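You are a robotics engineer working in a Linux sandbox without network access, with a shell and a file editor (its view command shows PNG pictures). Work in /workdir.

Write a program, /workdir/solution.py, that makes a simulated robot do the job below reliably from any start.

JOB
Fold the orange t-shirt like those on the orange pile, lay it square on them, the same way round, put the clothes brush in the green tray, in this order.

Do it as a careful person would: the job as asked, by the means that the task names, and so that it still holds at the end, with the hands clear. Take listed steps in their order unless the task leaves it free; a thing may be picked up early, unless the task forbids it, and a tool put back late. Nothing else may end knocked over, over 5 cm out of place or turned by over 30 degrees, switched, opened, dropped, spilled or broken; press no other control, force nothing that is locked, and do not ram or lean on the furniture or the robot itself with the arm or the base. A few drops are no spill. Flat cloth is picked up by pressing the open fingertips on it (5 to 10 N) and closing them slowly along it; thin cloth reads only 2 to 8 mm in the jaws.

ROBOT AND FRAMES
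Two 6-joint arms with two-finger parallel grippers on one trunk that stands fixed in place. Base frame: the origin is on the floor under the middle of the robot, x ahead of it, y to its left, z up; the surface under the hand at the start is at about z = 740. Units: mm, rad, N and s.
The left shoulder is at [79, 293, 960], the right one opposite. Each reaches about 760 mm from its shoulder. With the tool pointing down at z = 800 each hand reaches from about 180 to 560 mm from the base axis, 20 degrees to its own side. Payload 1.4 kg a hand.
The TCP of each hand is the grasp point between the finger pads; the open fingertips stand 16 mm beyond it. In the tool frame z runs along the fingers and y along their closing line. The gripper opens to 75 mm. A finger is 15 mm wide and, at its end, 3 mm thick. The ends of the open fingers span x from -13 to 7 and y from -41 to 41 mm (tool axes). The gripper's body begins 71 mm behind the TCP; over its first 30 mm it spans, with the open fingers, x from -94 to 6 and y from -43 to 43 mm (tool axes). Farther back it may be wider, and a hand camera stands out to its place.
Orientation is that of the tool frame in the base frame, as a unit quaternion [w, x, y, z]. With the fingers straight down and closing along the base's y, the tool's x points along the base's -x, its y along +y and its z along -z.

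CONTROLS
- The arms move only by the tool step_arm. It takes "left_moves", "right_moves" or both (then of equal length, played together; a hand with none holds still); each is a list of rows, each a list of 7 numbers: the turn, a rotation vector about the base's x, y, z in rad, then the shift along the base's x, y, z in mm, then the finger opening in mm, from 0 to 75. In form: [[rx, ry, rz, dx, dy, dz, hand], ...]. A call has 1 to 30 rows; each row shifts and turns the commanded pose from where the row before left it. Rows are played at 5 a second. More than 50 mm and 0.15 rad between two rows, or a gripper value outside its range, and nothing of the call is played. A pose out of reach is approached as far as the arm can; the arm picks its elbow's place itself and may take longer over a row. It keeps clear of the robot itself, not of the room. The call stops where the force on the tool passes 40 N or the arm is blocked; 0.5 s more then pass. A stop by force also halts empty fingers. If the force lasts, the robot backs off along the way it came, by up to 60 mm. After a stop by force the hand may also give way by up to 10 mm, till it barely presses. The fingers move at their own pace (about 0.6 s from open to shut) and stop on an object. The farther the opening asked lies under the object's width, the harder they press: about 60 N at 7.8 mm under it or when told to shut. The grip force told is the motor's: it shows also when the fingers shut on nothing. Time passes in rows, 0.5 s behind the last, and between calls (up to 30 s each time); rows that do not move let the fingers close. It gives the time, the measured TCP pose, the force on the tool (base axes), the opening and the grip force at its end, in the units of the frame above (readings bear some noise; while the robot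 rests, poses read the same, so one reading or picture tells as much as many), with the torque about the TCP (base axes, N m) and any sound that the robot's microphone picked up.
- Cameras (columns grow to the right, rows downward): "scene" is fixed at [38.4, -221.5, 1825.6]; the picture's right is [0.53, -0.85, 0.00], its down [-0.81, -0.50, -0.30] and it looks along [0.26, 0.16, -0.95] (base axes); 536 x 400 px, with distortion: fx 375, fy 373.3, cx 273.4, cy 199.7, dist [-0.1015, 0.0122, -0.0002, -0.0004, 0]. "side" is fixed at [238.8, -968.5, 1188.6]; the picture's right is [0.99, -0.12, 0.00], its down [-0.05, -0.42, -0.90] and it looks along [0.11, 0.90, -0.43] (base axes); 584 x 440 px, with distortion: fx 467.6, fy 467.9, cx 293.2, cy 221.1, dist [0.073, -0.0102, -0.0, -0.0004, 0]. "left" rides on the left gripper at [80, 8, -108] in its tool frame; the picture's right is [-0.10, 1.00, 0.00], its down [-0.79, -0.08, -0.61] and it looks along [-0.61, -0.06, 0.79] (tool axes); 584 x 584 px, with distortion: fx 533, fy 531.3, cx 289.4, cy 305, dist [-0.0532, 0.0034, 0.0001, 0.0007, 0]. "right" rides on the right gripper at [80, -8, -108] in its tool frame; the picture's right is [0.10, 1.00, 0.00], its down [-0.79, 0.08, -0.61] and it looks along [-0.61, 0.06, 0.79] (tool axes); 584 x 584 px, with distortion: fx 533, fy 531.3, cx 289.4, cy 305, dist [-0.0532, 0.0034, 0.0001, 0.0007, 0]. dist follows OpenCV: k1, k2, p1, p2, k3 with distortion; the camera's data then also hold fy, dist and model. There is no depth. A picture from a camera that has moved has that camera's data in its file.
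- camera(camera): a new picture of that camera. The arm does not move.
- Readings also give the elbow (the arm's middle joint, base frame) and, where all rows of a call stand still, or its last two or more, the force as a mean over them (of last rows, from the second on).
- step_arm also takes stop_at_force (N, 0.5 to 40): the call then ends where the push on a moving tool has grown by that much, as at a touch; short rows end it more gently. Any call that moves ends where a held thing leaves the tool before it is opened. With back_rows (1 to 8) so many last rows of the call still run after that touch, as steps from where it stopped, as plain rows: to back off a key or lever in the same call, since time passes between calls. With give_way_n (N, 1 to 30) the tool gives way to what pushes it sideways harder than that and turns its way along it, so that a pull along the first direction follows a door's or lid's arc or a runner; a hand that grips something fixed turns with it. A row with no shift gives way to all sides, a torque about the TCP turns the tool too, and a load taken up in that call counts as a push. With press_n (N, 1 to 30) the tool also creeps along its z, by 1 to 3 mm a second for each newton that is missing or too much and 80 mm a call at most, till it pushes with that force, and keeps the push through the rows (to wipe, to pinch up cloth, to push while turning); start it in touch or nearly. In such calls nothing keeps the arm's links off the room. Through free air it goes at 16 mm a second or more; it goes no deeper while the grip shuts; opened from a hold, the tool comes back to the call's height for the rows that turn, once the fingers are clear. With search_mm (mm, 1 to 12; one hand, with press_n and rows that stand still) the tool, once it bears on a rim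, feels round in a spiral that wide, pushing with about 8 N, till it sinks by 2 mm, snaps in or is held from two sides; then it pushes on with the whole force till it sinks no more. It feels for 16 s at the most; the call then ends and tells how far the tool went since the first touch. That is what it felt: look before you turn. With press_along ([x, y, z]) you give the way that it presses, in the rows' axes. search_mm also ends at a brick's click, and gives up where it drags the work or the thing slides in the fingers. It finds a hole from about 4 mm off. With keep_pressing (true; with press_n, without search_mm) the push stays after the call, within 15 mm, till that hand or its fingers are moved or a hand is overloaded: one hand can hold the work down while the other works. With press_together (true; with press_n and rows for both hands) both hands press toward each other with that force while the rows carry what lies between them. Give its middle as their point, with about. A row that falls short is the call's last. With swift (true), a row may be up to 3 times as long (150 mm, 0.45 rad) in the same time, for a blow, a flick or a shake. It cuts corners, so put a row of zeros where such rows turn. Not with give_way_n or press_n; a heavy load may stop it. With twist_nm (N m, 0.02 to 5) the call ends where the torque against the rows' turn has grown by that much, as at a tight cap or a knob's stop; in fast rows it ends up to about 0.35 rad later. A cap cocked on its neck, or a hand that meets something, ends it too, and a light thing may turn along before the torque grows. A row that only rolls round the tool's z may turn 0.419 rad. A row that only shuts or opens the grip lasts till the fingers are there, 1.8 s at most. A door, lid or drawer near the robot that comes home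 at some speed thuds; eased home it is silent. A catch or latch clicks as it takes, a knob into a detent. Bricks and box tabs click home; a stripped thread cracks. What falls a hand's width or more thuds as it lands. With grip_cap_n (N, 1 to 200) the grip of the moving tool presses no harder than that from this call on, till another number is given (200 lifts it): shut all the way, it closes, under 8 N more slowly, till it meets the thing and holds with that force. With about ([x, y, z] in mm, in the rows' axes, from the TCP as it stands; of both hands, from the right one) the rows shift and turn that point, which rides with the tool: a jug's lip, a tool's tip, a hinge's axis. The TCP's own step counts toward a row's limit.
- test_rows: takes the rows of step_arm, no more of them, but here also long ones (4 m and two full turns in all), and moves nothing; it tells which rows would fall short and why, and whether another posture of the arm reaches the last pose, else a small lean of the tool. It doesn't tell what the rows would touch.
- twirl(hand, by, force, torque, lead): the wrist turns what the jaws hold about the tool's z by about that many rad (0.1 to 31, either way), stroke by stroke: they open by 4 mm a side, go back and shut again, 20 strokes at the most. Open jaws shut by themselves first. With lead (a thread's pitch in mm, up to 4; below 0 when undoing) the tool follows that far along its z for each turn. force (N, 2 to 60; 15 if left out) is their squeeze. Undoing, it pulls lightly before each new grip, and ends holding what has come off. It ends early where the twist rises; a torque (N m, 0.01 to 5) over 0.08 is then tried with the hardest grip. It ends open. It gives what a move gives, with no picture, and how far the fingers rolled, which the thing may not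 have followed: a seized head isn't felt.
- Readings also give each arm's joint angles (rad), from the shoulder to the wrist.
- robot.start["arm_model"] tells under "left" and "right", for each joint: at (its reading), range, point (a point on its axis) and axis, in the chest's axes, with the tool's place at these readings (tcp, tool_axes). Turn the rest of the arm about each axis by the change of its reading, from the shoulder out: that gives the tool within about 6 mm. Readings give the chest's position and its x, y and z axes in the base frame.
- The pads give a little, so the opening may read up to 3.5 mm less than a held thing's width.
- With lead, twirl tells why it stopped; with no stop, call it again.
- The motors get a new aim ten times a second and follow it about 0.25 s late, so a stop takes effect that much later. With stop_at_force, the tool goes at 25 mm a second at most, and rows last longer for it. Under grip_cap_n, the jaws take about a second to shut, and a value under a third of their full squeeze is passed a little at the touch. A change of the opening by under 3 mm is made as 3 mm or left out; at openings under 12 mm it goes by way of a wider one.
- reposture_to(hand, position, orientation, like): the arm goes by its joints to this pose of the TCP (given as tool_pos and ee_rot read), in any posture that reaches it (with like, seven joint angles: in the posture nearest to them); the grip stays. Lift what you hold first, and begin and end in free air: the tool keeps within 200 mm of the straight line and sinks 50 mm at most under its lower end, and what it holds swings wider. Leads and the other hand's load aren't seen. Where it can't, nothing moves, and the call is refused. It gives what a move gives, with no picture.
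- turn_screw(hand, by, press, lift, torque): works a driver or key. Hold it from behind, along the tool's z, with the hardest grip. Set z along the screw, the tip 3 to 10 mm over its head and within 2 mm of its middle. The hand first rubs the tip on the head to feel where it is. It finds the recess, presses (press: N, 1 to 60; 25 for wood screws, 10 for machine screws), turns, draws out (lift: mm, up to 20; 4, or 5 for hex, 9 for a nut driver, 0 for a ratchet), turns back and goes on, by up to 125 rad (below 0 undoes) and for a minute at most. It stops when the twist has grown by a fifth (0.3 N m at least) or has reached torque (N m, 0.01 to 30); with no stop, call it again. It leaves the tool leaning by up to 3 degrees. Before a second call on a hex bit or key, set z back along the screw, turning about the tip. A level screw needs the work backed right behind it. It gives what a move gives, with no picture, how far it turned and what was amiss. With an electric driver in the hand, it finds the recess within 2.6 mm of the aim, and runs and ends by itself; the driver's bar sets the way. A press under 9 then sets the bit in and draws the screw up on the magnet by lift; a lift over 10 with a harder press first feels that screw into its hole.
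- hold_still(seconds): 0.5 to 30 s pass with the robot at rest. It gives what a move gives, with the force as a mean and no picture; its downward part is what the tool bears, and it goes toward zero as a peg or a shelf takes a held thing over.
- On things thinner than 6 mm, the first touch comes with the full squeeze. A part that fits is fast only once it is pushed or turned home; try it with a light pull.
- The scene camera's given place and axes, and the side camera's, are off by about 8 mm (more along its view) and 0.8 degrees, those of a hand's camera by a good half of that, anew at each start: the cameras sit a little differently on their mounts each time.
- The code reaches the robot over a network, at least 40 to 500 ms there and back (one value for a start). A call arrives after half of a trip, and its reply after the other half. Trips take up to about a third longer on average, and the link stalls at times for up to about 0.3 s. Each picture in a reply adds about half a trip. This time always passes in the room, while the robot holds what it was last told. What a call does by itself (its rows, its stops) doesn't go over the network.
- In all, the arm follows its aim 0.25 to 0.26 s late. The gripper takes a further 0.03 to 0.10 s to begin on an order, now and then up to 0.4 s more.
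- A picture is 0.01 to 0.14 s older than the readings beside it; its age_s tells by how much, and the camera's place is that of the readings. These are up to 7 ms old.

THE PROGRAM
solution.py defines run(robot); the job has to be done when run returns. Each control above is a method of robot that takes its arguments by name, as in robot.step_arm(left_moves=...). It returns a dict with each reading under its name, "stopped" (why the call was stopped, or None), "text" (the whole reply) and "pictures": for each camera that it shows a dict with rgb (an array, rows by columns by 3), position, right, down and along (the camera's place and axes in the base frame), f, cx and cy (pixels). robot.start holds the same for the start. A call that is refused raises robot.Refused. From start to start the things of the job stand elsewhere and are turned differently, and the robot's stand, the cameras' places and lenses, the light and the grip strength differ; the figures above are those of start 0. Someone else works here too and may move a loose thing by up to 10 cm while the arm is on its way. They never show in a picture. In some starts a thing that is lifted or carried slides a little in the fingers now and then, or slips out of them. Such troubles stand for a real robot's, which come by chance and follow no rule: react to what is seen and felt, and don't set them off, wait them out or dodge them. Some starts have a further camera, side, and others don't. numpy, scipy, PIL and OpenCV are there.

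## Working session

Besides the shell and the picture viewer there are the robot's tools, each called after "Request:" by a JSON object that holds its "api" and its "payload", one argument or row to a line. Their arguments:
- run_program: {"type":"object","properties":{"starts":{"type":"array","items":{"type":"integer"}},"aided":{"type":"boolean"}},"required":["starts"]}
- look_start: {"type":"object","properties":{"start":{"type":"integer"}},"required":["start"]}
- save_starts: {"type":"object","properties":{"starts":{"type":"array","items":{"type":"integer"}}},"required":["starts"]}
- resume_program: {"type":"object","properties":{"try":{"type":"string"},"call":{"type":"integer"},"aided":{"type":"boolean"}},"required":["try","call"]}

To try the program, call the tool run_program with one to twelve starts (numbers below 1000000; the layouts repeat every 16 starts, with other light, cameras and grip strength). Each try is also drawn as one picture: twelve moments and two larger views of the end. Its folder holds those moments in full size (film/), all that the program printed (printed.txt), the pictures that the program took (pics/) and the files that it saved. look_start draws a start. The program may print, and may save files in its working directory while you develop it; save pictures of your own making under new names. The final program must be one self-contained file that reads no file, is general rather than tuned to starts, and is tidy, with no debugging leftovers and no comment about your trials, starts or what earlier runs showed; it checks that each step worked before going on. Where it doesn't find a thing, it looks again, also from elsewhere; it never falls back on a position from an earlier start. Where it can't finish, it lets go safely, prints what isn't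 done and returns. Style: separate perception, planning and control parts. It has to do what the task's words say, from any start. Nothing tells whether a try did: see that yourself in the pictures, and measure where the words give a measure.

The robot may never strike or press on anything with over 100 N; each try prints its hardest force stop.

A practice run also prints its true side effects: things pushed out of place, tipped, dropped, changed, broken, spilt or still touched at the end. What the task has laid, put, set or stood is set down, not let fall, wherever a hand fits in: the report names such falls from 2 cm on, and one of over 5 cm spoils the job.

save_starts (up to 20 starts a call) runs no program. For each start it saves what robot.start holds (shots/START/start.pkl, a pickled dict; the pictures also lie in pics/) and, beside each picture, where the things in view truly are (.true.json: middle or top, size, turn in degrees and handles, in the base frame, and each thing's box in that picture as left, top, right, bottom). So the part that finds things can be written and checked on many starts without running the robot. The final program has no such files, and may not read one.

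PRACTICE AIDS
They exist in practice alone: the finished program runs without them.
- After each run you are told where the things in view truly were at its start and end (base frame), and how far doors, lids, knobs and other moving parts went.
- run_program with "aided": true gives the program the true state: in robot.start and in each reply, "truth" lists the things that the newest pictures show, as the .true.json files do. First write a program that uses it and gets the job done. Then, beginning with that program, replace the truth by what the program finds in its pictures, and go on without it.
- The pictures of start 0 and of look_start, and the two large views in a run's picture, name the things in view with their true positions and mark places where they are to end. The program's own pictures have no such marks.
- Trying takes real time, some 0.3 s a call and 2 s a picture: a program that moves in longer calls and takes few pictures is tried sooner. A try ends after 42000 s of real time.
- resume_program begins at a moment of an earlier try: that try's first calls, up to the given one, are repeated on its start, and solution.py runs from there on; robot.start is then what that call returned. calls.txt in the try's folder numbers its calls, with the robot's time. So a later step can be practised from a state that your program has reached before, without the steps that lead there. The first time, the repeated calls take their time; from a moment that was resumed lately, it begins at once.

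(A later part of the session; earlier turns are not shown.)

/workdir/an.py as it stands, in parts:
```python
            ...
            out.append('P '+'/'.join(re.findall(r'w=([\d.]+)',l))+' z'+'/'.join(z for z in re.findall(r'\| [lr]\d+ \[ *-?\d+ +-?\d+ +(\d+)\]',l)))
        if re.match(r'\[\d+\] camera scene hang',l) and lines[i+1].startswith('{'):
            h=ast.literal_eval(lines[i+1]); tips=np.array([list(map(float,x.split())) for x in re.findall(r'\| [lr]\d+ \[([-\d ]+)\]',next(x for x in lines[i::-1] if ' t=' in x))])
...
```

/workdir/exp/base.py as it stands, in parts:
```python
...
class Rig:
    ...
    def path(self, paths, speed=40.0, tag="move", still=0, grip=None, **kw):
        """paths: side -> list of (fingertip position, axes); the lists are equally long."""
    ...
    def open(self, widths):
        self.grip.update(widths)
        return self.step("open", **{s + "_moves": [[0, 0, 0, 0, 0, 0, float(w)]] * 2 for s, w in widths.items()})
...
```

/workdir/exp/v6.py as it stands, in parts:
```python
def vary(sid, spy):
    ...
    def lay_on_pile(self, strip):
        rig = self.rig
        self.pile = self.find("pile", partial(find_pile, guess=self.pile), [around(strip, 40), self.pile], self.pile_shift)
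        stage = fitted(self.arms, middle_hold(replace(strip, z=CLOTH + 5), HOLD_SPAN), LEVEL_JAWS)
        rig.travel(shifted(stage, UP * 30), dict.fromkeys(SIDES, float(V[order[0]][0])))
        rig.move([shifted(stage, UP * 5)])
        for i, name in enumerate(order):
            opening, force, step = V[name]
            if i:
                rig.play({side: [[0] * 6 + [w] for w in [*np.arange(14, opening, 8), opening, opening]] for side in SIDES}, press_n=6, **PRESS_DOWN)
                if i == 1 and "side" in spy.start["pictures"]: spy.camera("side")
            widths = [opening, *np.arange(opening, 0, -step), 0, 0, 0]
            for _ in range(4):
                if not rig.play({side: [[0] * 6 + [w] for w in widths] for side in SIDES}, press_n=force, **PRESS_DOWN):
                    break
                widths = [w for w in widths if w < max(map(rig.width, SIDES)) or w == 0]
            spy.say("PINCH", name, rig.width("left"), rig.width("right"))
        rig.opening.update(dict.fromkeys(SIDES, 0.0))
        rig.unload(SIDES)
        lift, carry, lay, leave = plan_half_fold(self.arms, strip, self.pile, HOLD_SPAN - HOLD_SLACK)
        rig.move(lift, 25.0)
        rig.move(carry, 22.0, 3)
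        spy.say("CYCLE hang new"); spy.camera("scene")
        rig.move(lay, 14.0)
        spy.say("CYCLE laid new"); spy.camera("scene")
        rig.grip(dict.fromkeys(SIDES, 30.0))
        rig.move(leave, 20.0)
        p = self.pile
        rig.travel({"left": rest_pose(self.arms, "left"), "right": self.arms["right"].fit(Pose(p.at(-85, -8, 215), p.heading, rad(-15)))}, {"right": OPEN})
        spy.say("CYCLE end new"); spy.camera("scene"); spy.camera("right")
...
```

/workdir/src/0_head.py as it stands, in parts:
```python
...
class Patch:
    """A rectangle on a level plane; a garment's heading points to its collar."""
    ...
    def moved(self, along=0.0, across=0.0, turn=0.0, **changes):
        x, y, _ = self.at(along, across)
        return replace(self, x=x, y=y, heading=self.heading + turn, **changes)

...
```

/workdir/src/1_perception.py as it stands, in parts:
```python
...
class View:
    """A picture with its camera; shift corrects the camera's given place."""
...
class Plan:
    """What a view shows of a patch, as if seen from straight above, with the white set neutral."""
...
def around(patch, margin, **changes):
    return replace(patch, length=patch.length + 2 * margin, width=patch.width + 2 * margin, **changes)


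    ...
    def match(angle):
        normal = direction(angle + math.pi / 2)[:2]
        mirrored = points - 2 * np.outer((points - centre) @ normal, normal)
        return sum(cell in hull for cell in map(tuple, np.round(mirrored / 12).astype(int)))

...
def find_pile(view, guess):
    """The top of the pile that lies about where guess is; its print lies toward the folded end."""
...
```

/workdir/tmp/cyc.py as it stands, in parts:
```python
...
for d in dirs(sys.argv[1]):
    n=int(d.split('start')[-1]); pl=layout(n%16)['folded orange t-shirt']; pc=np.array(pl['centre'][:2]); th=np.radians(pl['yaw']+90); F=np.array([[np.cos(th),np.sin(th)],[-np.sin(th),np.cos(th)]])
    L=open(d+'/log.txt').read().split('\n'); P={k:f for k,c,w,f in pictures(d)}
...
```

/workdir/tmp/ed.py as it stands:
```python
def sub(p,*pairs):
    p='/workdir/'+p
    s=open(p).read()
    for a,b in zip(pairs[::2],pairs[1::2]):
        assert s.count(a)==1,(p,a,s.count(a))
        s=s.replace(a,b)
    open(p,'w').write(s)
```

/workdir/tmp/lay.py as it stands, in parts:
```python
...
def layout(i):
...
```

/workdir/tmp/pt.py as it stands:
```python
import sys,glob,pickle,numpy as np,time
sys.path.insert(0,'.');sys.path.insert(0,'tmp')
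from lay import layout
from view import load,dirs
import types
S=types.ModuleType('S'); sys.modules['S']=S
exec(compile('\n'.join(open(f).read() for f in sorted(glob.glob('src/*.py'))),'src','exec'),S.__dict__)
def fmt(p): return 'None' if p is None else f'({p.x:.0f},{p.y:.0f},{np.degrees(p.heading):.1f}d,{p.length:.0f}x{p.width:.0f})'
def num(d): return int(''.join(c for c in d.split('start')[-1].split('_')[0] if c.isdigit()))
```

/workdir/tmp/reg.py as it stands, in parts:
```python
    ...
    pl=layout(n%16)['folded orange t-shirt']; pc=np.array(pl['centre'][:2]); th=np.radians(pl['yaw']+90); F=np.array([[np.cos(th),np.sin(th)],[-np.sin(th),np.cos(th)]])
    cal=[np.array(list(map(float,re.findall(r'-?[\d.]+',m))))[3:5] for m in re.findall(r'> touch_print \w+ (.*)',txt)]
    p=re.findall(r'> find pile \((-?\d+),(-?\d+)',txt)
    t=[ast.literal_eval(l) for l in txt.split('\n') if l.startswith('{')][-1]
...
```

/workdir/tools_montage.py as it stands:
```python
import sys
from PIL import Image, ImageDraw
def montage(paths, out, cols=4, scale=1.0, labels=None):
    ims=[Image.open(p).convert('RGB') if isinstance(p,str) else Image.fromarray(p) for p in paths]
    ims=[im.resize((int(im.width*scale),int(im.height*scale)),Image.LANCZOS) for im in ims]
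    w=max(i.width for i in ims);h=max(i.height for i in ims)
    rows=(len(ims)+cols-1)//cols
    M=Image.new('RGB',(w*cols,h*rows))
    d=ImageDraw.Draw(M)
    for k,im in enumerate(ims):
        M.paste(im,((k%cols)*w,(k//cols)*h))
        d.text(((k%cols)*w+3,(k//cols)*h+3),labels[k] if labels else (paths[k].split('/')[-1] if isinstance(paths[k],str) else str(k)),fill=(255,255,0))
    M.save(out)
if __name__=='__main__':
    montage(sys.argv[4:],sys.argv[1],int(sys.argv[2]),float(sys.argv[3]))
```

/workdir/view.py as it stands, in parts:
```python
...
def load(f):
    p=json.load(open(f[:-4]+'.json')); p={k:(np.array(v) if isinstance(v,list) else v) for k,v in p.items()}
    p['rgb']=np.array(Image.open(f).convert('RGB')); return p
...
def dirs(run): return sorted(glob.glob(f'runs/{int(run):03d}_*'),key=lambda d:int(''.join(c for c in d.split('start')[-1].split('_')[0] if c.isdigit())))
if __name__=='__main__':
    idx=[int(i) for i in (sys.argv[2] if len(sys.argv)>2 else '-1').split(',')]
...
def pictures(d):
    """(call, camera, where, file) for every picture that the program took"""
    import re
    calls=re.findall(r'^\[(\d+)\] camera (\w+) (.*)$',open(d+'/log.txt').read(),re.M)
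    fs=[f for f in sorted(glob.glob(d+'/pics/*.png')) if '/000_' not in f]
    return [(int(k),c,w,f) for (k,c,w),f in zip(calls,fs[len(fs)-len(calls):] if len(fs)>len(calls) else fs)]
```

```bash
cd /workdir; for d in $(ls -d runs/021_* | sort -V); do echo "${d#runs/021_start}: $(grep PINCH $d/log.txt | sed 's/PINCH //' | tr '\n' '|')"; done; python3 an.py 21 | grep -v "o1.0\|END" | grep -v "^==" | sed 's/hem [-0-9,]* cuff [-0-9,]* neck [-0-9,]* z[0-9]* o0.[67][0-9]*//' | cut -c1-130 | grep "o0\.[45]\| P " | paste - - - | sed 's/  */ /g; s/| pile[^\t]*//' | cut -c1-230; S=170 python3 tmp/cyc.py 21 | grep -v "==\|laid"; sed -i 's/montage(ims,.tmp\/a.png.,7,/montage(ims,"tmp\/a.png",int(os.environ.get("C",7)),/' tmp/cyc.py; C=9 S=150 python3 tmp/cyc.py 21 >/dev/null
```

```text
0: A 6.2 6.3|B 7.4 7.7|C 6.3 6.9|D 6.3 6.9|A 6.3 6.2|
1: B 8.0 8.0|A 7.2 7.0|D 7.4 7.2|E 7.2 6.9|B 7.8 8.2|
2: C 6.8 6.2|D 7.0 6.8|B 7.2 7.0|A 6.6 6.4|E 7.6 8.4|
3: D 4.2 9.0|E 6.5 7.1|A 6.3 6.1|C 6.3 5.9|B 11.3 13.0|
5: A 5.1 7.0|B 6.6 7.8|C 5.5 7.0|D 5.1 7.0|A 5.5 7.0|
6: B 7.0 6.6|A 6.6 5.3|D 6.8 6.2|E 6.7 5.9|B 7.2 6.3|
7: C 4.8 5.6|D 4.6 6.4|B 6.0 8.0|A 5.0 6.4|E 5.0 6.8|
9: D 6.4 6.4|E 7.2 6.4|A 6.9 6.8|C 7.3 6.9|B 8.1 7.5|
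11: A 7.0 6.7|B 7.0 7.8|C 6.7 7.4|D 6.3 6.7|A 7.0 6.3|
12: B 8.0 7.6|A 7.2 6.5|D 7.4 7.2|E 8.0 7.8|B 7.8 8.4|
13: C 7.2 6.8|D 8.2 8.0|B 7.0 7.0|A 8.6 8.2|E 6.8 6.7|
15: D 5.2 7.3|E 6.9 6.3|A 8.4 7.8|C 8.4 6.9|B 8.2 7.3|
 -93d 383x297 STOP(pinch) P 2.8/3.4 z739/740 	 -92d 385x152 hem -196,21,-186,-20 cuff 95,53,112,-55 neck 183,3 z766 o0.49 	 -26d 380x157 hem -195,30,-188,-25 cuff 100,55,109,-55 neck 183,-3 z766 o0.49 
 -93d 386x299 P 5.1/4.6 z741/742 	 -94d 386x152 hem -198,17,-187,-12 cuff 103,52,112,-57 neck 181,6 z766 o0.49 	 -23d 385x152 hem -200,24,-188,-8 cuff 106,56,112,-52 neck 183,8 z763 o0.5 
 -98d 381x300 P 4.0/4.2 z742/742 	 -98d 382x152 hem -194,39,-193,-16 cuff 88,7,116,-46 neck 180,1 z767 o0.49 	 -26d 383x162 hem -192,69,-193,-24 cuff 89,11,117,-44 neck 178,-7 z766 o0.51 
 -97d 385x301 P 2.3/3.1 z736/749 	 -96d 386x148 hem -190,19,-188,-7 cuff 99,60,117,-56 neck 187,7 z766 o0.47 	 -24d 382x150 hem -189,45,-173,-38 cuff 99,51,103,-64 neck 181,-12 z774 o0.46 
 -97d 379x298 P 2.7/4.7 z741/740 	 -97d 382x152 hem -191,29,-188,-17 cuff 106,48,120,-42 neck 186,3 z765 o0.49 	 -25d 378x161 hem -191,40,-187,-29 cuff 111,46,116,-43 neck 184,-5 z765 o0.5 
 -92d 384x300 STOP(pinch) P 2.9/2.4 z738/738 	 -92d 388x154 hem -197,40,-196,-17 cuff 94,5,99,-45 neck 178,2 z764 o0.48 	 -24d 383x159 hem -190,52,-187,-19 cuff 99,9,102,-42 neck 183,3 z764 o0.49 
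 -97d 381x298 P 5.6/4.4 z737/743 	 -96d 383x156 hem -189,28,-185,-25 cuff 105,48,111,-58 neck 187,13 z765 o0.5 	 -26d 381x165 hem -194,51,-181,-42 cuff 102,46,97,-62 neck 181,2 z769 o0.5 
 -93d 377x297 STOP(pinch) P 3.1/3.4 z740/743 	 -94d 380x163 hem -198,39,-189,-33 cuff 109,57,112,-52 neck 184,11 z766 o0.51 	 -24d 377x174 hem -193,47,-185,-43 cuff 113,56,111,-52 neck 186,4 z766 o0.53 
 -94d 383x297 STOP(pinch) P 3.3/3.3 z741/741 	 -94d 381x158 hem -198,35,-194,-13 cuff 104,36,112,-47 neck 179,0 z764 o0.5 	 -24d 383x165 hem -191,49,-192,-18 cuff 108,41,116,-42 neck 182,5 z765 o0.52 
 -94d 384x298 P 5.3/4.4 z741/741 	 -93d 380x148 hem -197,29,-191,-14 cuff 110,58,115,-48 neck 181,3 z765 o0.48 	 -26d 385x155 hem -193,44,-188,-17 cuff 116,57,118,-46 neck 187,3 z763 o0.52 
 -93d 377x299 P 3.6/3.0 z740/741 	 -94d 384x150 hem -200,29,-191,-15 cuff 106,48,97,-28 neck 181,0 z766 o0.48 	 -26d 384x161 hem -200,50,-193,-20 cuff 110,51,96,-22 neck 182,3 z767 o0.5 
 -97d 379x297 STOP(pinch) P 3.1/3.4 z741/742 	 -96d 383x146 hem -194,23,-191,-14 cuff 100,57,121,-52 neck 183,1 z766 o0.48 	 -26d 383x151 hem -192,26,-189,-15 cuff 105,57,123,-53 neck 185,-2 z764 o0.49 
  end new                                 neck 63,-28 hem 58,13,68,-51 cuff 26,-77 corners -111,-86 61,-91 58,71 -115,57 top 814 o0.27
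  end new                                 neck 71,-17 hem 85,69,81,-39 cuff 23,-67 corners -108,-73 76,-84 78,87 -93,76 top 814 o0.28
  end new                                 neck 71,-42 hem 67,101,80,-16 cuff -9,-66 corners -104,-78 76,-91 67,101 -94,76 top 815 o0.3
  end new                                 neck 77,-21 hem 71,56,72,-82 cuff 13,-50 corners -92,-86 58,-113 59,88 -105,64 top 815 o0.28
  end new                                 neck 85,-2 hem 73,46,48,-70 cuff 2,-51 corners -86,-88 80,-90 68,82 -92,58 top 829 o0.27
  end new                                 neck 61,-29 hem 52,56,72,-44 cuff -17,-81 corners -111,-99 51,-109 34,98 -126,43 top 815 o0.29
  end new                                 neck 68,-7 hem 71,72,72,-52 cuff 11,-36 corners -103,-88 57,-106 66,84 -102,67 top 821 o0.28
  end new                                 neck 74,-33 hem 82,52,79,-48 cuff -15,-21 corners -111,-68 49,-125 77,85 -91,78 top 816 o0.3
  end new                                 neck 77,-5 hem 88,37,58,-92 cuff 5,-43 corners -96,-64 49,-115 82,76 -87,84 top 820 o0.28
  end new                                 neck 61,-35 hem 84,19,70,-73 cuff -10,-61 corners -114,-79 56,-111 81,49 -92,65 top 817 o0.26
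  end new                                 neck 79,-30 hem 73,81,85,-57 cuff 7,-64 corners -103,-66 65,-98 58,109 -96,67 top 814 o0.29
```

View /workdir/tmp/a.png

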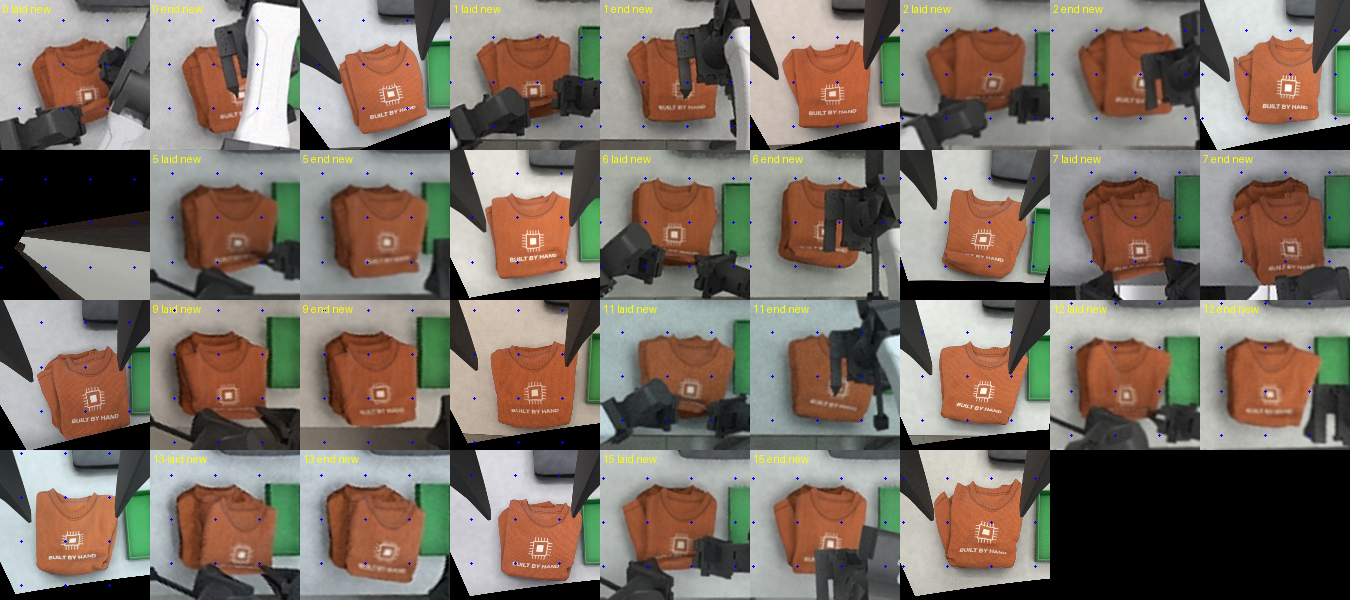

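```bash
cd /workdir
cat > tmp/collar.py <<'E'
from pt import *
import re,ast,cv2,os
from view import pictures
from tools_montage import montage
from dataclasses import replace
from scipy import ndimage
def cases(runs):
  for run in runs:
    for d in dirs(run):
        n=num(d); L=open(d+'/log.txt').read().split('\n'); P={k:f for k,c,w,f in pictures(d)}
        pl=layout(n%16)['folded orange t-shirt']; pc=np.array(pl['centre'][:2]); th=np.radians(pl['yaw']+90); F=np.array([[np.cos(th),np.sin(th)],[-np.sin(th),np.cos(th)]])
        j=[i for i,l in enumerate(L) if l.startswith('   > find pile')]
        if not j: continue
        kb=int(re.match(r'\[(\d+)',next(l for l in L[j[0]::-1] if 'camera scene' in l))[1])
        before=S.View(load(P[kb]))
        pile=S.find_pile(before,S.Patch(*pc,th,199,180,float(re.findall(r'-?[\d.]+',L[j[0]])[2])))
        for i,l in enumerate(L):
            if l.startswith('CYCLE laid') and L[i+2].startswith('{'):
                t=ast.literal_eval(L[i+2]); k=int(re.match(r'\[(\d+)',L[i+1])[1])
                yield f'{run}/{n} {l[11:]}',before,S.View(load(P[k])),pile,F@(np.array(t['neck'][:2])-pc),(np.array(t['corners'])[:,:2]-pc)@F.T,t['neck'][2]
def lines(view,patch):
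    plan=S.Plan(view,patch,1.5)
    cloth=ndimage.binary_erosion((plan.warmth>0.33)&(plan.hue<0.43)&(plan.red>0.2),iterations=2).astype(np.float32)
    shade=np.log(np.maximum(plan.red,0.05)).astype(np.float32)
    def blur(s): return cv2.GaussianBlur(shade*cloth,(0,0),s/1.5)/(cv2.GaussianBlur(cloth,(0,0),s/1.5)+1e-4)
    return np.clip(blur(1.5)-blur(6),-0.08,0.08)*cloth
def find_collar(before,now,pile,rise=14):
    c=pile.moved(along=pile.length/2-32,length=60,width=120)
    T=lines(before,c); I=lines(now,S.around(c,54,z=c.z+rise))
    best=(-1,None)
    for deg in range(-15,16,5):
        M=cv2.getRotationMatrix2D((T.shape[1]/2-.5,T.shape[0]*.8),deg,1.0)
        sc=cv2.matchTemplate(I,cv2.warpAffine(T,M,T.shape[::-1]),cv2.TM_CCOEFF_NORMED)
        if sc.max()>best[0]: best=(sc.max(),(np.array(np.unravel_index(sc.argmax(),sc.shape))-36)*1.5,deg)
    return best,T,I
if __name__=='__main__':
    E=[];ims=[];lab=[]
    for name,before,now,pile,neck,cs,nz in cases(sys.argv[1:]):
        (sc,off,deg),T,I=find_collar(before,now,pile)
        E.append([*(off-(neck-[85,0])),sc])
        if not lab or lab[-1].split()[0]!=name.split()[0]:
            im=np.zeros((I.shape[0]+T.shape[0],I.shape[1])); im[:I.shape[0]]=I; im[I.shape[0]:,36:36+T.shape[1]]=T
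            ims.append(np.repeat(np.clip(128+im[::-1,::-1]*1500,0,255).astype(np.uint8)[...,None],3,-1)); lab.append(f'{name.split()[0]} {sc:.2f} e{E[-1][0]:.0f},{E[-1][1]:.0f}')
    E=np.array(E); print(np.round(E[:,:2].T).astype(int)); print(E[:,2].round(2)); print(np.median(E,0),E.std(0))
    montage(ims,'tmp/a.png',7,1,lab)
E
python3 tmp/collar.py 20 21
```

```text
[[-42 -34 -39 -41 -39 -49 -51 -52 -47 -47  63 -38  57  53  59 -47 -43 -40
  -45 -46 -34 -37 -36 -24 -33 -42 -40 -39 -44 -41 -46 -49 -46 -45 -48 -42
  -44 -47 -46 -44 -50 -47 -51 -50 -50 -31 -38  57 -45 -51 -29 -36 -43 -47
  -27 -48]
 [-27 -15 -28 -25 -15 -30 -32 -35 -39 -32  52  66 -30 -49  52 -35 -41 -45
  -46 -36 -53 -60 -54 -69 -54 -33 -38 -51 -42 -49 -40 -47 -53 -54 -47 -55
  -61 -62 -60 -54 -20 -25 -30 -27 -23 -29 -36  -6 -33 -50 -25 -49 -21 -46
  -14 -23]]
[1.   1.   1.   1.   1.   1.   1.   1.   1.   1.   0.13 0.09 0.1  0.1
 0.11 1.   1.   1.   1.   1.   1.   1.   1.   1.   1.   1.   1.   1.
 1.   1.   1.   1.   1.   1.   1.   1.   1.   1.   1.   1.   1.   1.
 1.   1.   1.   1.   1.   0.13 1.   1.   1.   1.   1.   1.   1.   1.  ]
[-43.42814582 -36.17567159   1.        ] [29.27340671 25.59657704  0.27561224]
```

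View /workdir/tmp/a.png

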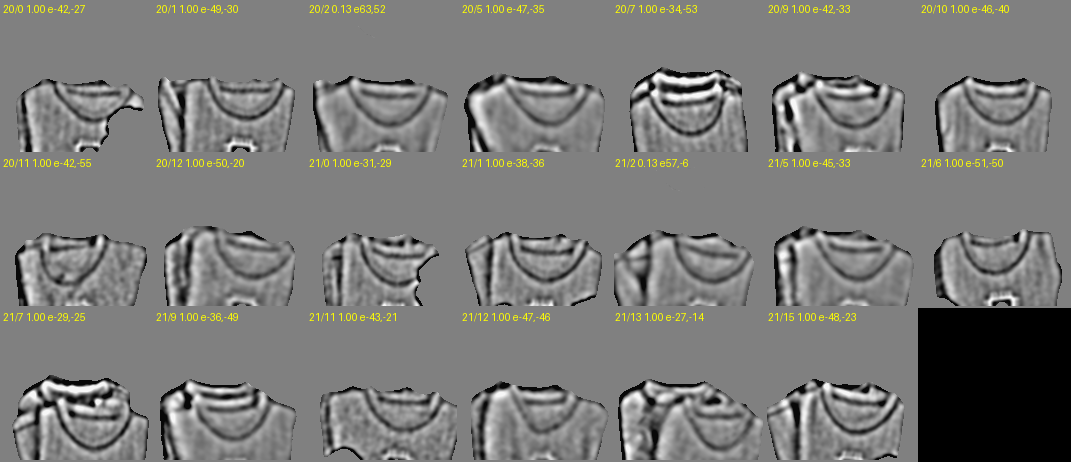

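```bash
cd /workdir && python3 - <<'E'
import sys; sys.path.insert(0,'tmp')
from ed import sub
sub('tmp/collar.py','c=pile.moved(along=pile.length/2-32,length=60,width=120)','c=pile.moved(along=pile.length/2-float(os.environ.get("A",38)),length=float(os.environ.get("LL",42)),width=108)',
'T=lines(before,c);','T=lines(before,S.around(c,54))[36:-36,36:-36];')
E
python3 tmp/collar.py 20 21
```

```text
[[  2   1  69  -1  69  -2  -1   0   0  -2  -5  -5  -5  -4  -4  -4  -4  -5
   -4  -7  -4  -6  -5  -5  -6  -5  -6  -4  -7  -2  -1  -1   2   0  -3   6
    5   4  62 -13  -8  -7  -7  -9  -8  -1  -4  -3  -3  -3  -9  -3  -4   1
   -2  -8]
 [ -3   4   5  -1   3  -2   1   1   0  -1   0   1  -2  -7  -2  -5  -7  -9
   -9  -1  -2  -1   0  -2  -2  -2  -4  -5  -2  -7   0  -6 -10  -6  -1  -5
   -5  -8 -45   9  -2  -1  -4  -1  -3   1   0   4  -4   4   0  -4  -3 -11
  -11   3]]
[0.64 0.63 0.68 0.61 0.68 0.74 0.75 0.74 0.71 0.75 0.78 0.73 0.68 0.64
 0.74 0.73 0.79 0.71 0.71 0.64 0.59 0.61 0.58 0.54 0.57 0.67 0.58 0.65
 0.62 0.71 0.8  0.78 0.67 0.69 0.76 0.49 0.53 0.5  0.56 0.64 0.58 0.59
 0.53 0.58 0.54 0.59 0.74 0.8  0.78 0.75 0.58 0.73 0.72 0.68 0.66 0.55]
[-3.74032329 -1.64558419  0.66709155] [16.21899395  6.91920594  0.08298359]
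```

View /workdir/tmp/a.png

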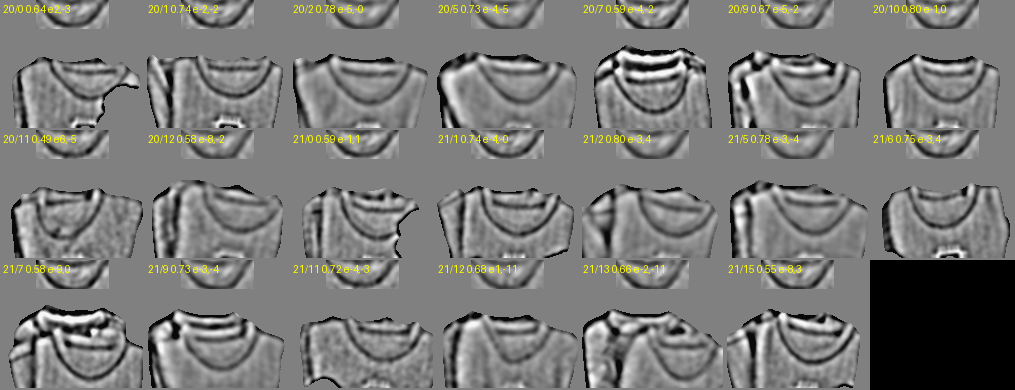

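```bash
cd /workdir && cat src/0_head.py src/1_perception.py
```

```text
"""Fold the orange t-shirt, lay it on the orange pile, put the clothes brush in the green tray.

The shirt stays print up throughout. It is slid round until it lies crosswise, both sides are
folded under, the strip is slid on until its collar points away, and it is lifted by its middle
line, which halves it, and laid on the pile. Units: mm, rad, N; base frame.
"""
import contextlib
import itertools
import math
from dataclasses import dataclass, replace
from functools import cached_property, partial

import cv2
import numpy as np
from scipy import ndimage
from scipy.optimize import least_squares
from scipy.spatial.distance import cdist
from scipy.spatial.transform import Rotation

SIDES = ("left", "right")
SIGN = {"left": 1, "right": -1}
TABLE = 740.0
CLOTH = TABLE + 2.0
UP = np.array([0.0, 0.0, 1.0])
FINGERTIP = 16.0
OPEN = 75.0
rad = math.radians


class Trouble(Exception):
    """A step that cannot be finished."""


def wrap(angle, period=2 * math.pi):
    return (angle + period / 2) % period - period / 2


def direction(angle):
    return np.array([math.cos(angle), math.sin(angle), 0.0])


@dataclass(frozen=True)
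class Patch:
    """A rectangle on a level plane; a garment's heading points to its collar."""
    x: float
    y: float
    heading: float
    length: float
    width: float
    z: float = CLOTH

    @property
    def centre(self):
        return np.array([self.x, self.y, self.z])

    @property
    def along(self):
        return direction(self.heading)

    @property
    def across(self):
        return direction(self.heading + math.pi / 2)

    def at(self, along, across, up=0.0):
        return self.centre + along * self.along + across * self.across + up * UP

    def local(self, points):
        return (np.asarray(points)[..., :2] - self.centre[:2]) @ np.array([self.along[:2], self.across[:2]]).T

    def distance(self, points):
        return np.linalg.norm(np.maximum(abs(self.local(points)) - [self.length / 2, self.width / 2], 0), axis=-1)

    def holds(self, points, margin=0.0):
        return self.distance(points) <= margin

    def corners(self):
        return np.array([self.at(a * self.length / 2, b * self.width / 2) for a in (-1, 1) for b in (-1, 1)])

    def moved(self, along=0.0, across=0.0, turn=0.0, **changes):
        x, y, _ = self.at(along, across)
        return replace(self, x=x, y=y, heading=self.heading + turn, **changes)

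    def shifted(self, by):
        return replace(self, x=self.x + by[0], y=self.y + by[1])

    def toward(self, other, share):
        x, y, z = self.centre + (other.centre - self.centre) * share
        return replace(self, x=x, y=y, z=z, heading=self.heading + wrap(other.heading - self.heading) * share)
# ---------------------------------------------------------------------------- perception

WORKSPACE = Patch(520.0, 0.0, 0.0, 720.0, 1500.0)
FIRST_LOOK = Patch(480.0, 0.0, 0.0, 450.0, 700.0)
TIP_CORNERS = np.array([[7.0, -39.0, FINGERTIP], [7.0, 39.0, FINGERTIP]])


class View:
    """A picture with its camera; shift corrects the camera's given place."""

    def __init__(self, picture, shift=0.0):
        self.rgb = np.asarray(picture["rgb"], np.float32)
        self.position = np.array(picture["position"], float) + shift
        self.axes = np.array([picture["right"], picture["down"], picture["along"]], float)
        self.focal = np.array([picture["f"], picture.get("fy", picture["f"])], float)
        self.middle = np.array([picture["cx"], picture["cy"]], float)
        self.distortion = picture.get("dist", [0.0] * 5)

    def project(self, points):
        x, y, depth = np.moveaxis((points - self.position) @ self.axes.T, -1, 0)
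        x, y = np.clip([x, y] / np.maximum(depth, 1e-3), -1.3, 1.3)
        k1, k2, p1, p2, k3 = self.distortion
        r2 = x * x + y * y
        gain = 1 + r2 * (k1 + r2 * (k2 + r2 * k3))
        u = x * gain + 2 * p1 * x * y + p2 * (r2 + 2 * x * x)
        v = y * gain + 2 * p2 * x * y + p1 * (r2 + 2 * y * y)
        return np.stack([u, v], -1) * self.focal + self.middle


class Plan:
    """What a view shows of a patch, as if seen from straight above, with the white set neutral."""

    def __init__(self, view, patch, step):
        self.step = step
        along, across = np.meshgrid(*[np.arange(-round(size / 2 / step), round(size / 2 / step) + 1) * step
                                      for size in (patch.length, patch.width)], indexing="ij")
        self.points = patch.centre + along[..., None] * patch.along + across[..., None] * patch.across
        pixels = view.project(self.points).astype(np.float32)
        self.seen = ((pixels >= 0) & (pixels <= np.array(view.rgb.shape[1::-1]) - 1)).all(-1)
        rgb = cv2.remap(cv2.GaussianBlur(view.rgb, (0, 0), 0.6), pixels[..., 0], pixels[..., 1], cv2.INTER_LINEAR)
        floor = rgb.min(-1) * self.seen
        white = np.median(rgb[floor >= np.percentile(floor, 88)], axis=0)
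        self.red, self.green, self.blue = np.moveaxis(rgb / np.maximum(white, 1.0), -1, 0) * self.seen
        self.warmth = (self.red - self.blue) / np.maximum(self.red, 0.05)
        self.hue = (self.green - self.blue) / np.maximum(self.red - self.blue, 0.01)

    def orange(self):
        mask = (self.warmth > 0.33) & (self.hue < 0.43) & (self.red > 0.3)
        return ndimage.binary_fill_holes(ndimage.binary_closing(mask))

    def wooden(self):
        return (self.warmth > 0.28) & (self.hue > 0.42) & (self.hue < 0.8) & (self.red > 0.42)

    def greenish(self):
        return (self.green - np.maximum(self.red, self.blue) > 0.18 * self.green) & (self.green > 0.2)

    def paleness(self):
        return np.clip(self.blue / np.maximum(self.red, 0.05), 0, 1).astype(np.float32)

    def depth(self, mask):
        return cv2.distanceTransform(mask.astype(np.uint8), cv2.DIST_L2, cv2.DIST_MASK_PRECISE) * self.step

    def blobs(self, mask, least_area):
        """The connected parts of a mask, the largest first."""
        labels, _ = ndimage.label(mask)
        areas = np.bincount(labels.ravel())[1:] * self.step ** 2
        return [labels == i + 1 for i in np.argsort(-areas) if areas[i] >= least_area]


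def around(patch, margin, **changes):
    return replace(patch, length=patch.length + 2 * margin, width=patch.width + 2 * margin, **changes)


def enclosing(points):
    """The smallest rectangle round some points of a level plane."""
    (x, y), (first, second), angle = cv2.minAreaRect(points[:, :2].astype(np.float32))
    heading = wrap(rad(angle + (90 if second > first else 0)), math.pi)
    return Patch(x, y, heading, max(first, second), min(first, second), points[0, 2])


def edges(points, patch, stations):
    """The right and the left edge of a shape at some stations along a patch."""
    along, across = patch.local(points).T
    slices = [across[abs(along - station) < 4] for station in stations]
    return np.array([(part.min(), part.max()) if len(part) else (np.nan, np.nan) for part in slices]).T


def straight_line(stations, values):
    """Slope and offset of a line through the values, unmoved by a few strays."""
    known = np.isfinite(values)
    if known.sum() < len(values) / 2:
        return 0.0, 0.0
    return least_squares(lambda line: np.polyval(line, stations[known]) - values[known], [0.0, 0.0],
                         loss="soft_l1", f_scale=1.5).x


def square_up(points, patch):
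    """Lay a patch on a shape's middle line, from end to end, as wide as its hem half."""
    for _ in range(3):
        low, high = np.percentile(patch.local(points)[:, 0], [0.2, 99.9])
        patch = patch.moved(along=(low + high) / 2, length=high - low)
        stations = np.linspace(-0.45, 0.38, 40) * patch.length
        right, left = edges(points, patch, stations)
        slope, offset = straight_line(stations, (left + right) / 2)
        patch = patch.moved(across=offset, turn=math.atan(slope), width=np.nanmedian((left - right)[stations < 0]))
    return patch


def align_to_side(points, patch):
    """Lay a flat shirt's patch on a shirt of which only the hem and the left side are unfolded."""
    stations = np.linspace(-0.45, 0.0, 25) * patch.length
    for _ in range(3):
        slope, offset = straight_line(stations, edges(points, patch, stations)[1])
        patch = patch.moved(across=offset - patch.width / 2, turn=math.atan(slope))
    return patch.moved(along=np.percentile(patch.local(points)[:, 0], 0.2) + patch.length / 2)


def mirror_axis(plan, mask):
    """The heading of a flat shirt: along its axis of symmetry, toward the wider end."""
    points = plan.points[mask][::7, :2]
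    centre = points.mean(0)
    hull = set(map(tuple, np.round(points / 12).astype(int)))

    def match(angle):
        normal = direction(angle + math.pi / 2)[:2]
        mirrored = points - 2 * np.outer((points - centre) @ normal, normal)
        return sum(cell in hull for cell in map(tuple, np.round(mirrored / 12).astype(int)))

    patch = Patch(*centre, max(np.radians(np.arange(0, 180, 3)), key=match), 0.0, 0.0)
    along, across = patch.local(points).T
    return patch if np.average(along, weights=across ** 4) > 0 else patch.moved(turn=-math.pi)


def find_garments(view):
    """The flat shirt and, roughly, the orange pile."""
    plan = Plan(view, WORKSPACE, 2.5)
    orange = plan.orange()
    cores = plan.blobs(plan.depth(orange) > 60, 400)
    if len(cores) < 2:
        return None
    pile = around(enclosing(plan.points[cores[1]]), 60)
    rest = next(blob for blob in plan.blobs(orange & ~pile.holds(plan.points, 6), 400) if blob[cores[0]].any())
    return square_up(plan.points[rest], mirror_axis(plan, rest)), pile


def garment_points(view, guess, pile):
    """The points of the garment that lies about where guess is."""
    plan = Plan(view, around(guess, 230), 2.0)
    blobs = plan.blobs(plan.orange() & ~pile.holds(plan.points, 14), 20000)
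    return plan.points[blobs[0]] if blobs else None


def find_print(view, patch):
    """The middle of the boldest part of the print on a garment."""
    plan = Plan(view, around(patch, 60), 2.0)
    inside = (plan.depth(plan.orange()) > 25) & patch.holds(plan.points)
    if not inside.any():
        return None
    pale = (plan.paleness() - np.median(plan.paleness()[inside])) * inside
    boldness = cv2.GaussianBlur(pale, (0, 0), 18 / plan.step)
    return plan.points.reshape(-1, 3)[boldness.argmax()]


def find_pile(view, guess):
    """The top of the pile that lies about where guess is; its print lies toward the folded end."""
    plan = Plan(view, around(guess, 160), 1.5)
    orange = plan.orange()
    depth = plan.depth(orange)
    cores = [core for core in plan.blobs(depth > 60, 400) if enclosing(plan.points[core]).length < 150]
    if not cores:
        return None
    core = min(cores, key=lambda blob: np.linalg.norm(plan.points[blob].mean(0) - guess.centre))
    top = orange & around(enclosing(plan.points[core]), 64).holds(plan.points)
    points = plan.points[top]
    inside = top & (depth > 12)
    ink = np.maximum(plan.paleness()[inside] - np.median(plan.paleness()[inside]) - 0.12, 0)
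    if ink.sum() == 0:
        return None
    middle = np.average(plan.points[inside], axis=0, weights=ink)
    pile = enclosing(points)
    collarward = plan.points[inside].mean(0) - middle
    pile = max((pile.moved(turn=k * math.pi / 2) for k in range(4)), key=lambda patch: patch.along @ collarward)
    for _ in range(2):
        stations = np.linspace(-0.3, 0.2, 20) * pile.length
        slopes = [straight_line(stations, edge)[0] for edge in edges(points, pile, stations)]
        pile = pile.moved(turn=math.atan(np.mean(slopes)))
    low, high = np.percentile(pile.local(points), [0.3, 99.7], axis=0)
    flank = (pile.local(view.position) - pile.local(middle)) * (pile.z - TABLE - 12) / (view.position[2] - pile.z)
    low, high = low - np.minimum(flank, 0), high - np.maximum(flank, 0)
    pile = pile.moved(along=(low[0] + high[0]) / 2, across=pile.local(middle)[1], length=high[0] - low[0],
                      width=high[1] - low[1])
    return replace(pile, heading=wrap(pile.heading))


def find_box(plan, mask, lengths, widths, least_share):
    """The largest rectangle of about the given size that a part of a mask spans and fills enough."""
    for blob in plan.blobs(ndimage.binary_opening(ndimage.binary_closing(mask, iterations=2), iterations=2), 1200):
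        box = enclosing(plan.points[blob])
        filled = blob.sum() * plan.step ** 2 > least_share * box.length * box.width
        if filled and lengths[0] < box.length < lengths[1] and widths[0] < box.width < widths[1]:
            return box
    return None


def find_brush(view, region):
    plan = Plan(view, region, 2.0)
    return find_box(plan, plan.wooden(), (85, 150), (16, 62), 0.6)


def find_tray(view, region):
    plan = Plan(view, region, 2.0)
    return find_box(plan, plan.greenish(), (135, 230), (60, 125), 0.25)


def has_moved(before, now, region, colour):
    """Whether a colour shows where it did not before; what the arms hide counts for nothing."""
    earlier, later = Plan(before, region, 2.5), Plan(now, region, 2.5)
    return bool(later.blobs(colour(later) & (earlier.depth(~colour(earlier)) > 6), 300))


def mount_error(picture, tcp, axes):
    """How far a hand camera sits from its given place (tool axes), told by the open fingertips."""
    view = View(picture)
    corners = tcp + TIP_CORNERS @ axes.T
    red = cv2.GaussianBlur(view.rgb[..., 0], (0, 0), 1.0)
    tips = []
    for column, row in np.round(view.project(corners)).astype(int):
        window = red[row - 60:row + 110, column - 70:column + 70]
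        dark, light = np.percentile(window, [3, 75])
        labels, _ = ndimage.label(window < dark + 0.4 * (light - dark))
        rows, columns = np.nonzero(labels == np.bincount(labels[-1], minlength=2)[1:].argmax() + 1)
        if len(rows) < 500 or rows.min() == 0:
            return None
        tips.append([column - 70 + columns[rows <= rows.min() + 4].mean(), row - 60 + rows.min()])
    found = least_squares(lambda error: (view.project(corners - axes @ error) - tips).ravel(), np.zeros(3))
    return found.x if np.linalg.norm(found.x) < 18 and abs(found.fun).max() < 8 else None


def scene_error(scene, close, spot, level):
    """What must be added to the scene camera's places, told by a print that a hand camera sees
    at the touched spot; level is that spot's true height."""
    near = Plan(close, Patch(*spot[:2], 0.0, 130.0, 130.0, spot[2]), 0.5)
    clear = ndimage.binary_erosion(near.red > 0.55 * np.percentile(near.red[near.seen], 70), iterations=6)
    clear = clear.astype(np.float32)
    pale = cv2.GaussianBlur(near.paleness() * clear, (0, 0), 5) / (cv2.GaussianBlur(clear, (0, 0), 5) + 1e-6)
    pale, clear = pale[::2, ::2], clear[::2, ::2]
    far = Plan(scene, Patch(*spot[:2], 0.0, 230.0, 230.0, level), 1.0).paleness()
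    best = (0.6, None)
    for degrees in range(-8, 9, 2):
        turn = cv2.getRotationMatrix2D((65, 65), degrees, 1.0)
        scores = cv2.matchTemplate(far, cv2.warpAffine(pale, turn, pale.shape), cv2.TM_CCOEFF_NORMED,
                                   mask=cv2.warpAffine(clear, turn, pale.shape, flags=cv2.INTER_NEAREST))
        scores = np.nan_to_num(scores, posinf=0, neginf=0)
        if scores.max() > best[0]:
            best = (scores.max(), np.array([*(50 - np.array(np.unravel_index(scores.argmax(), scores.shape))), 0.0]))
    return best[1]
```

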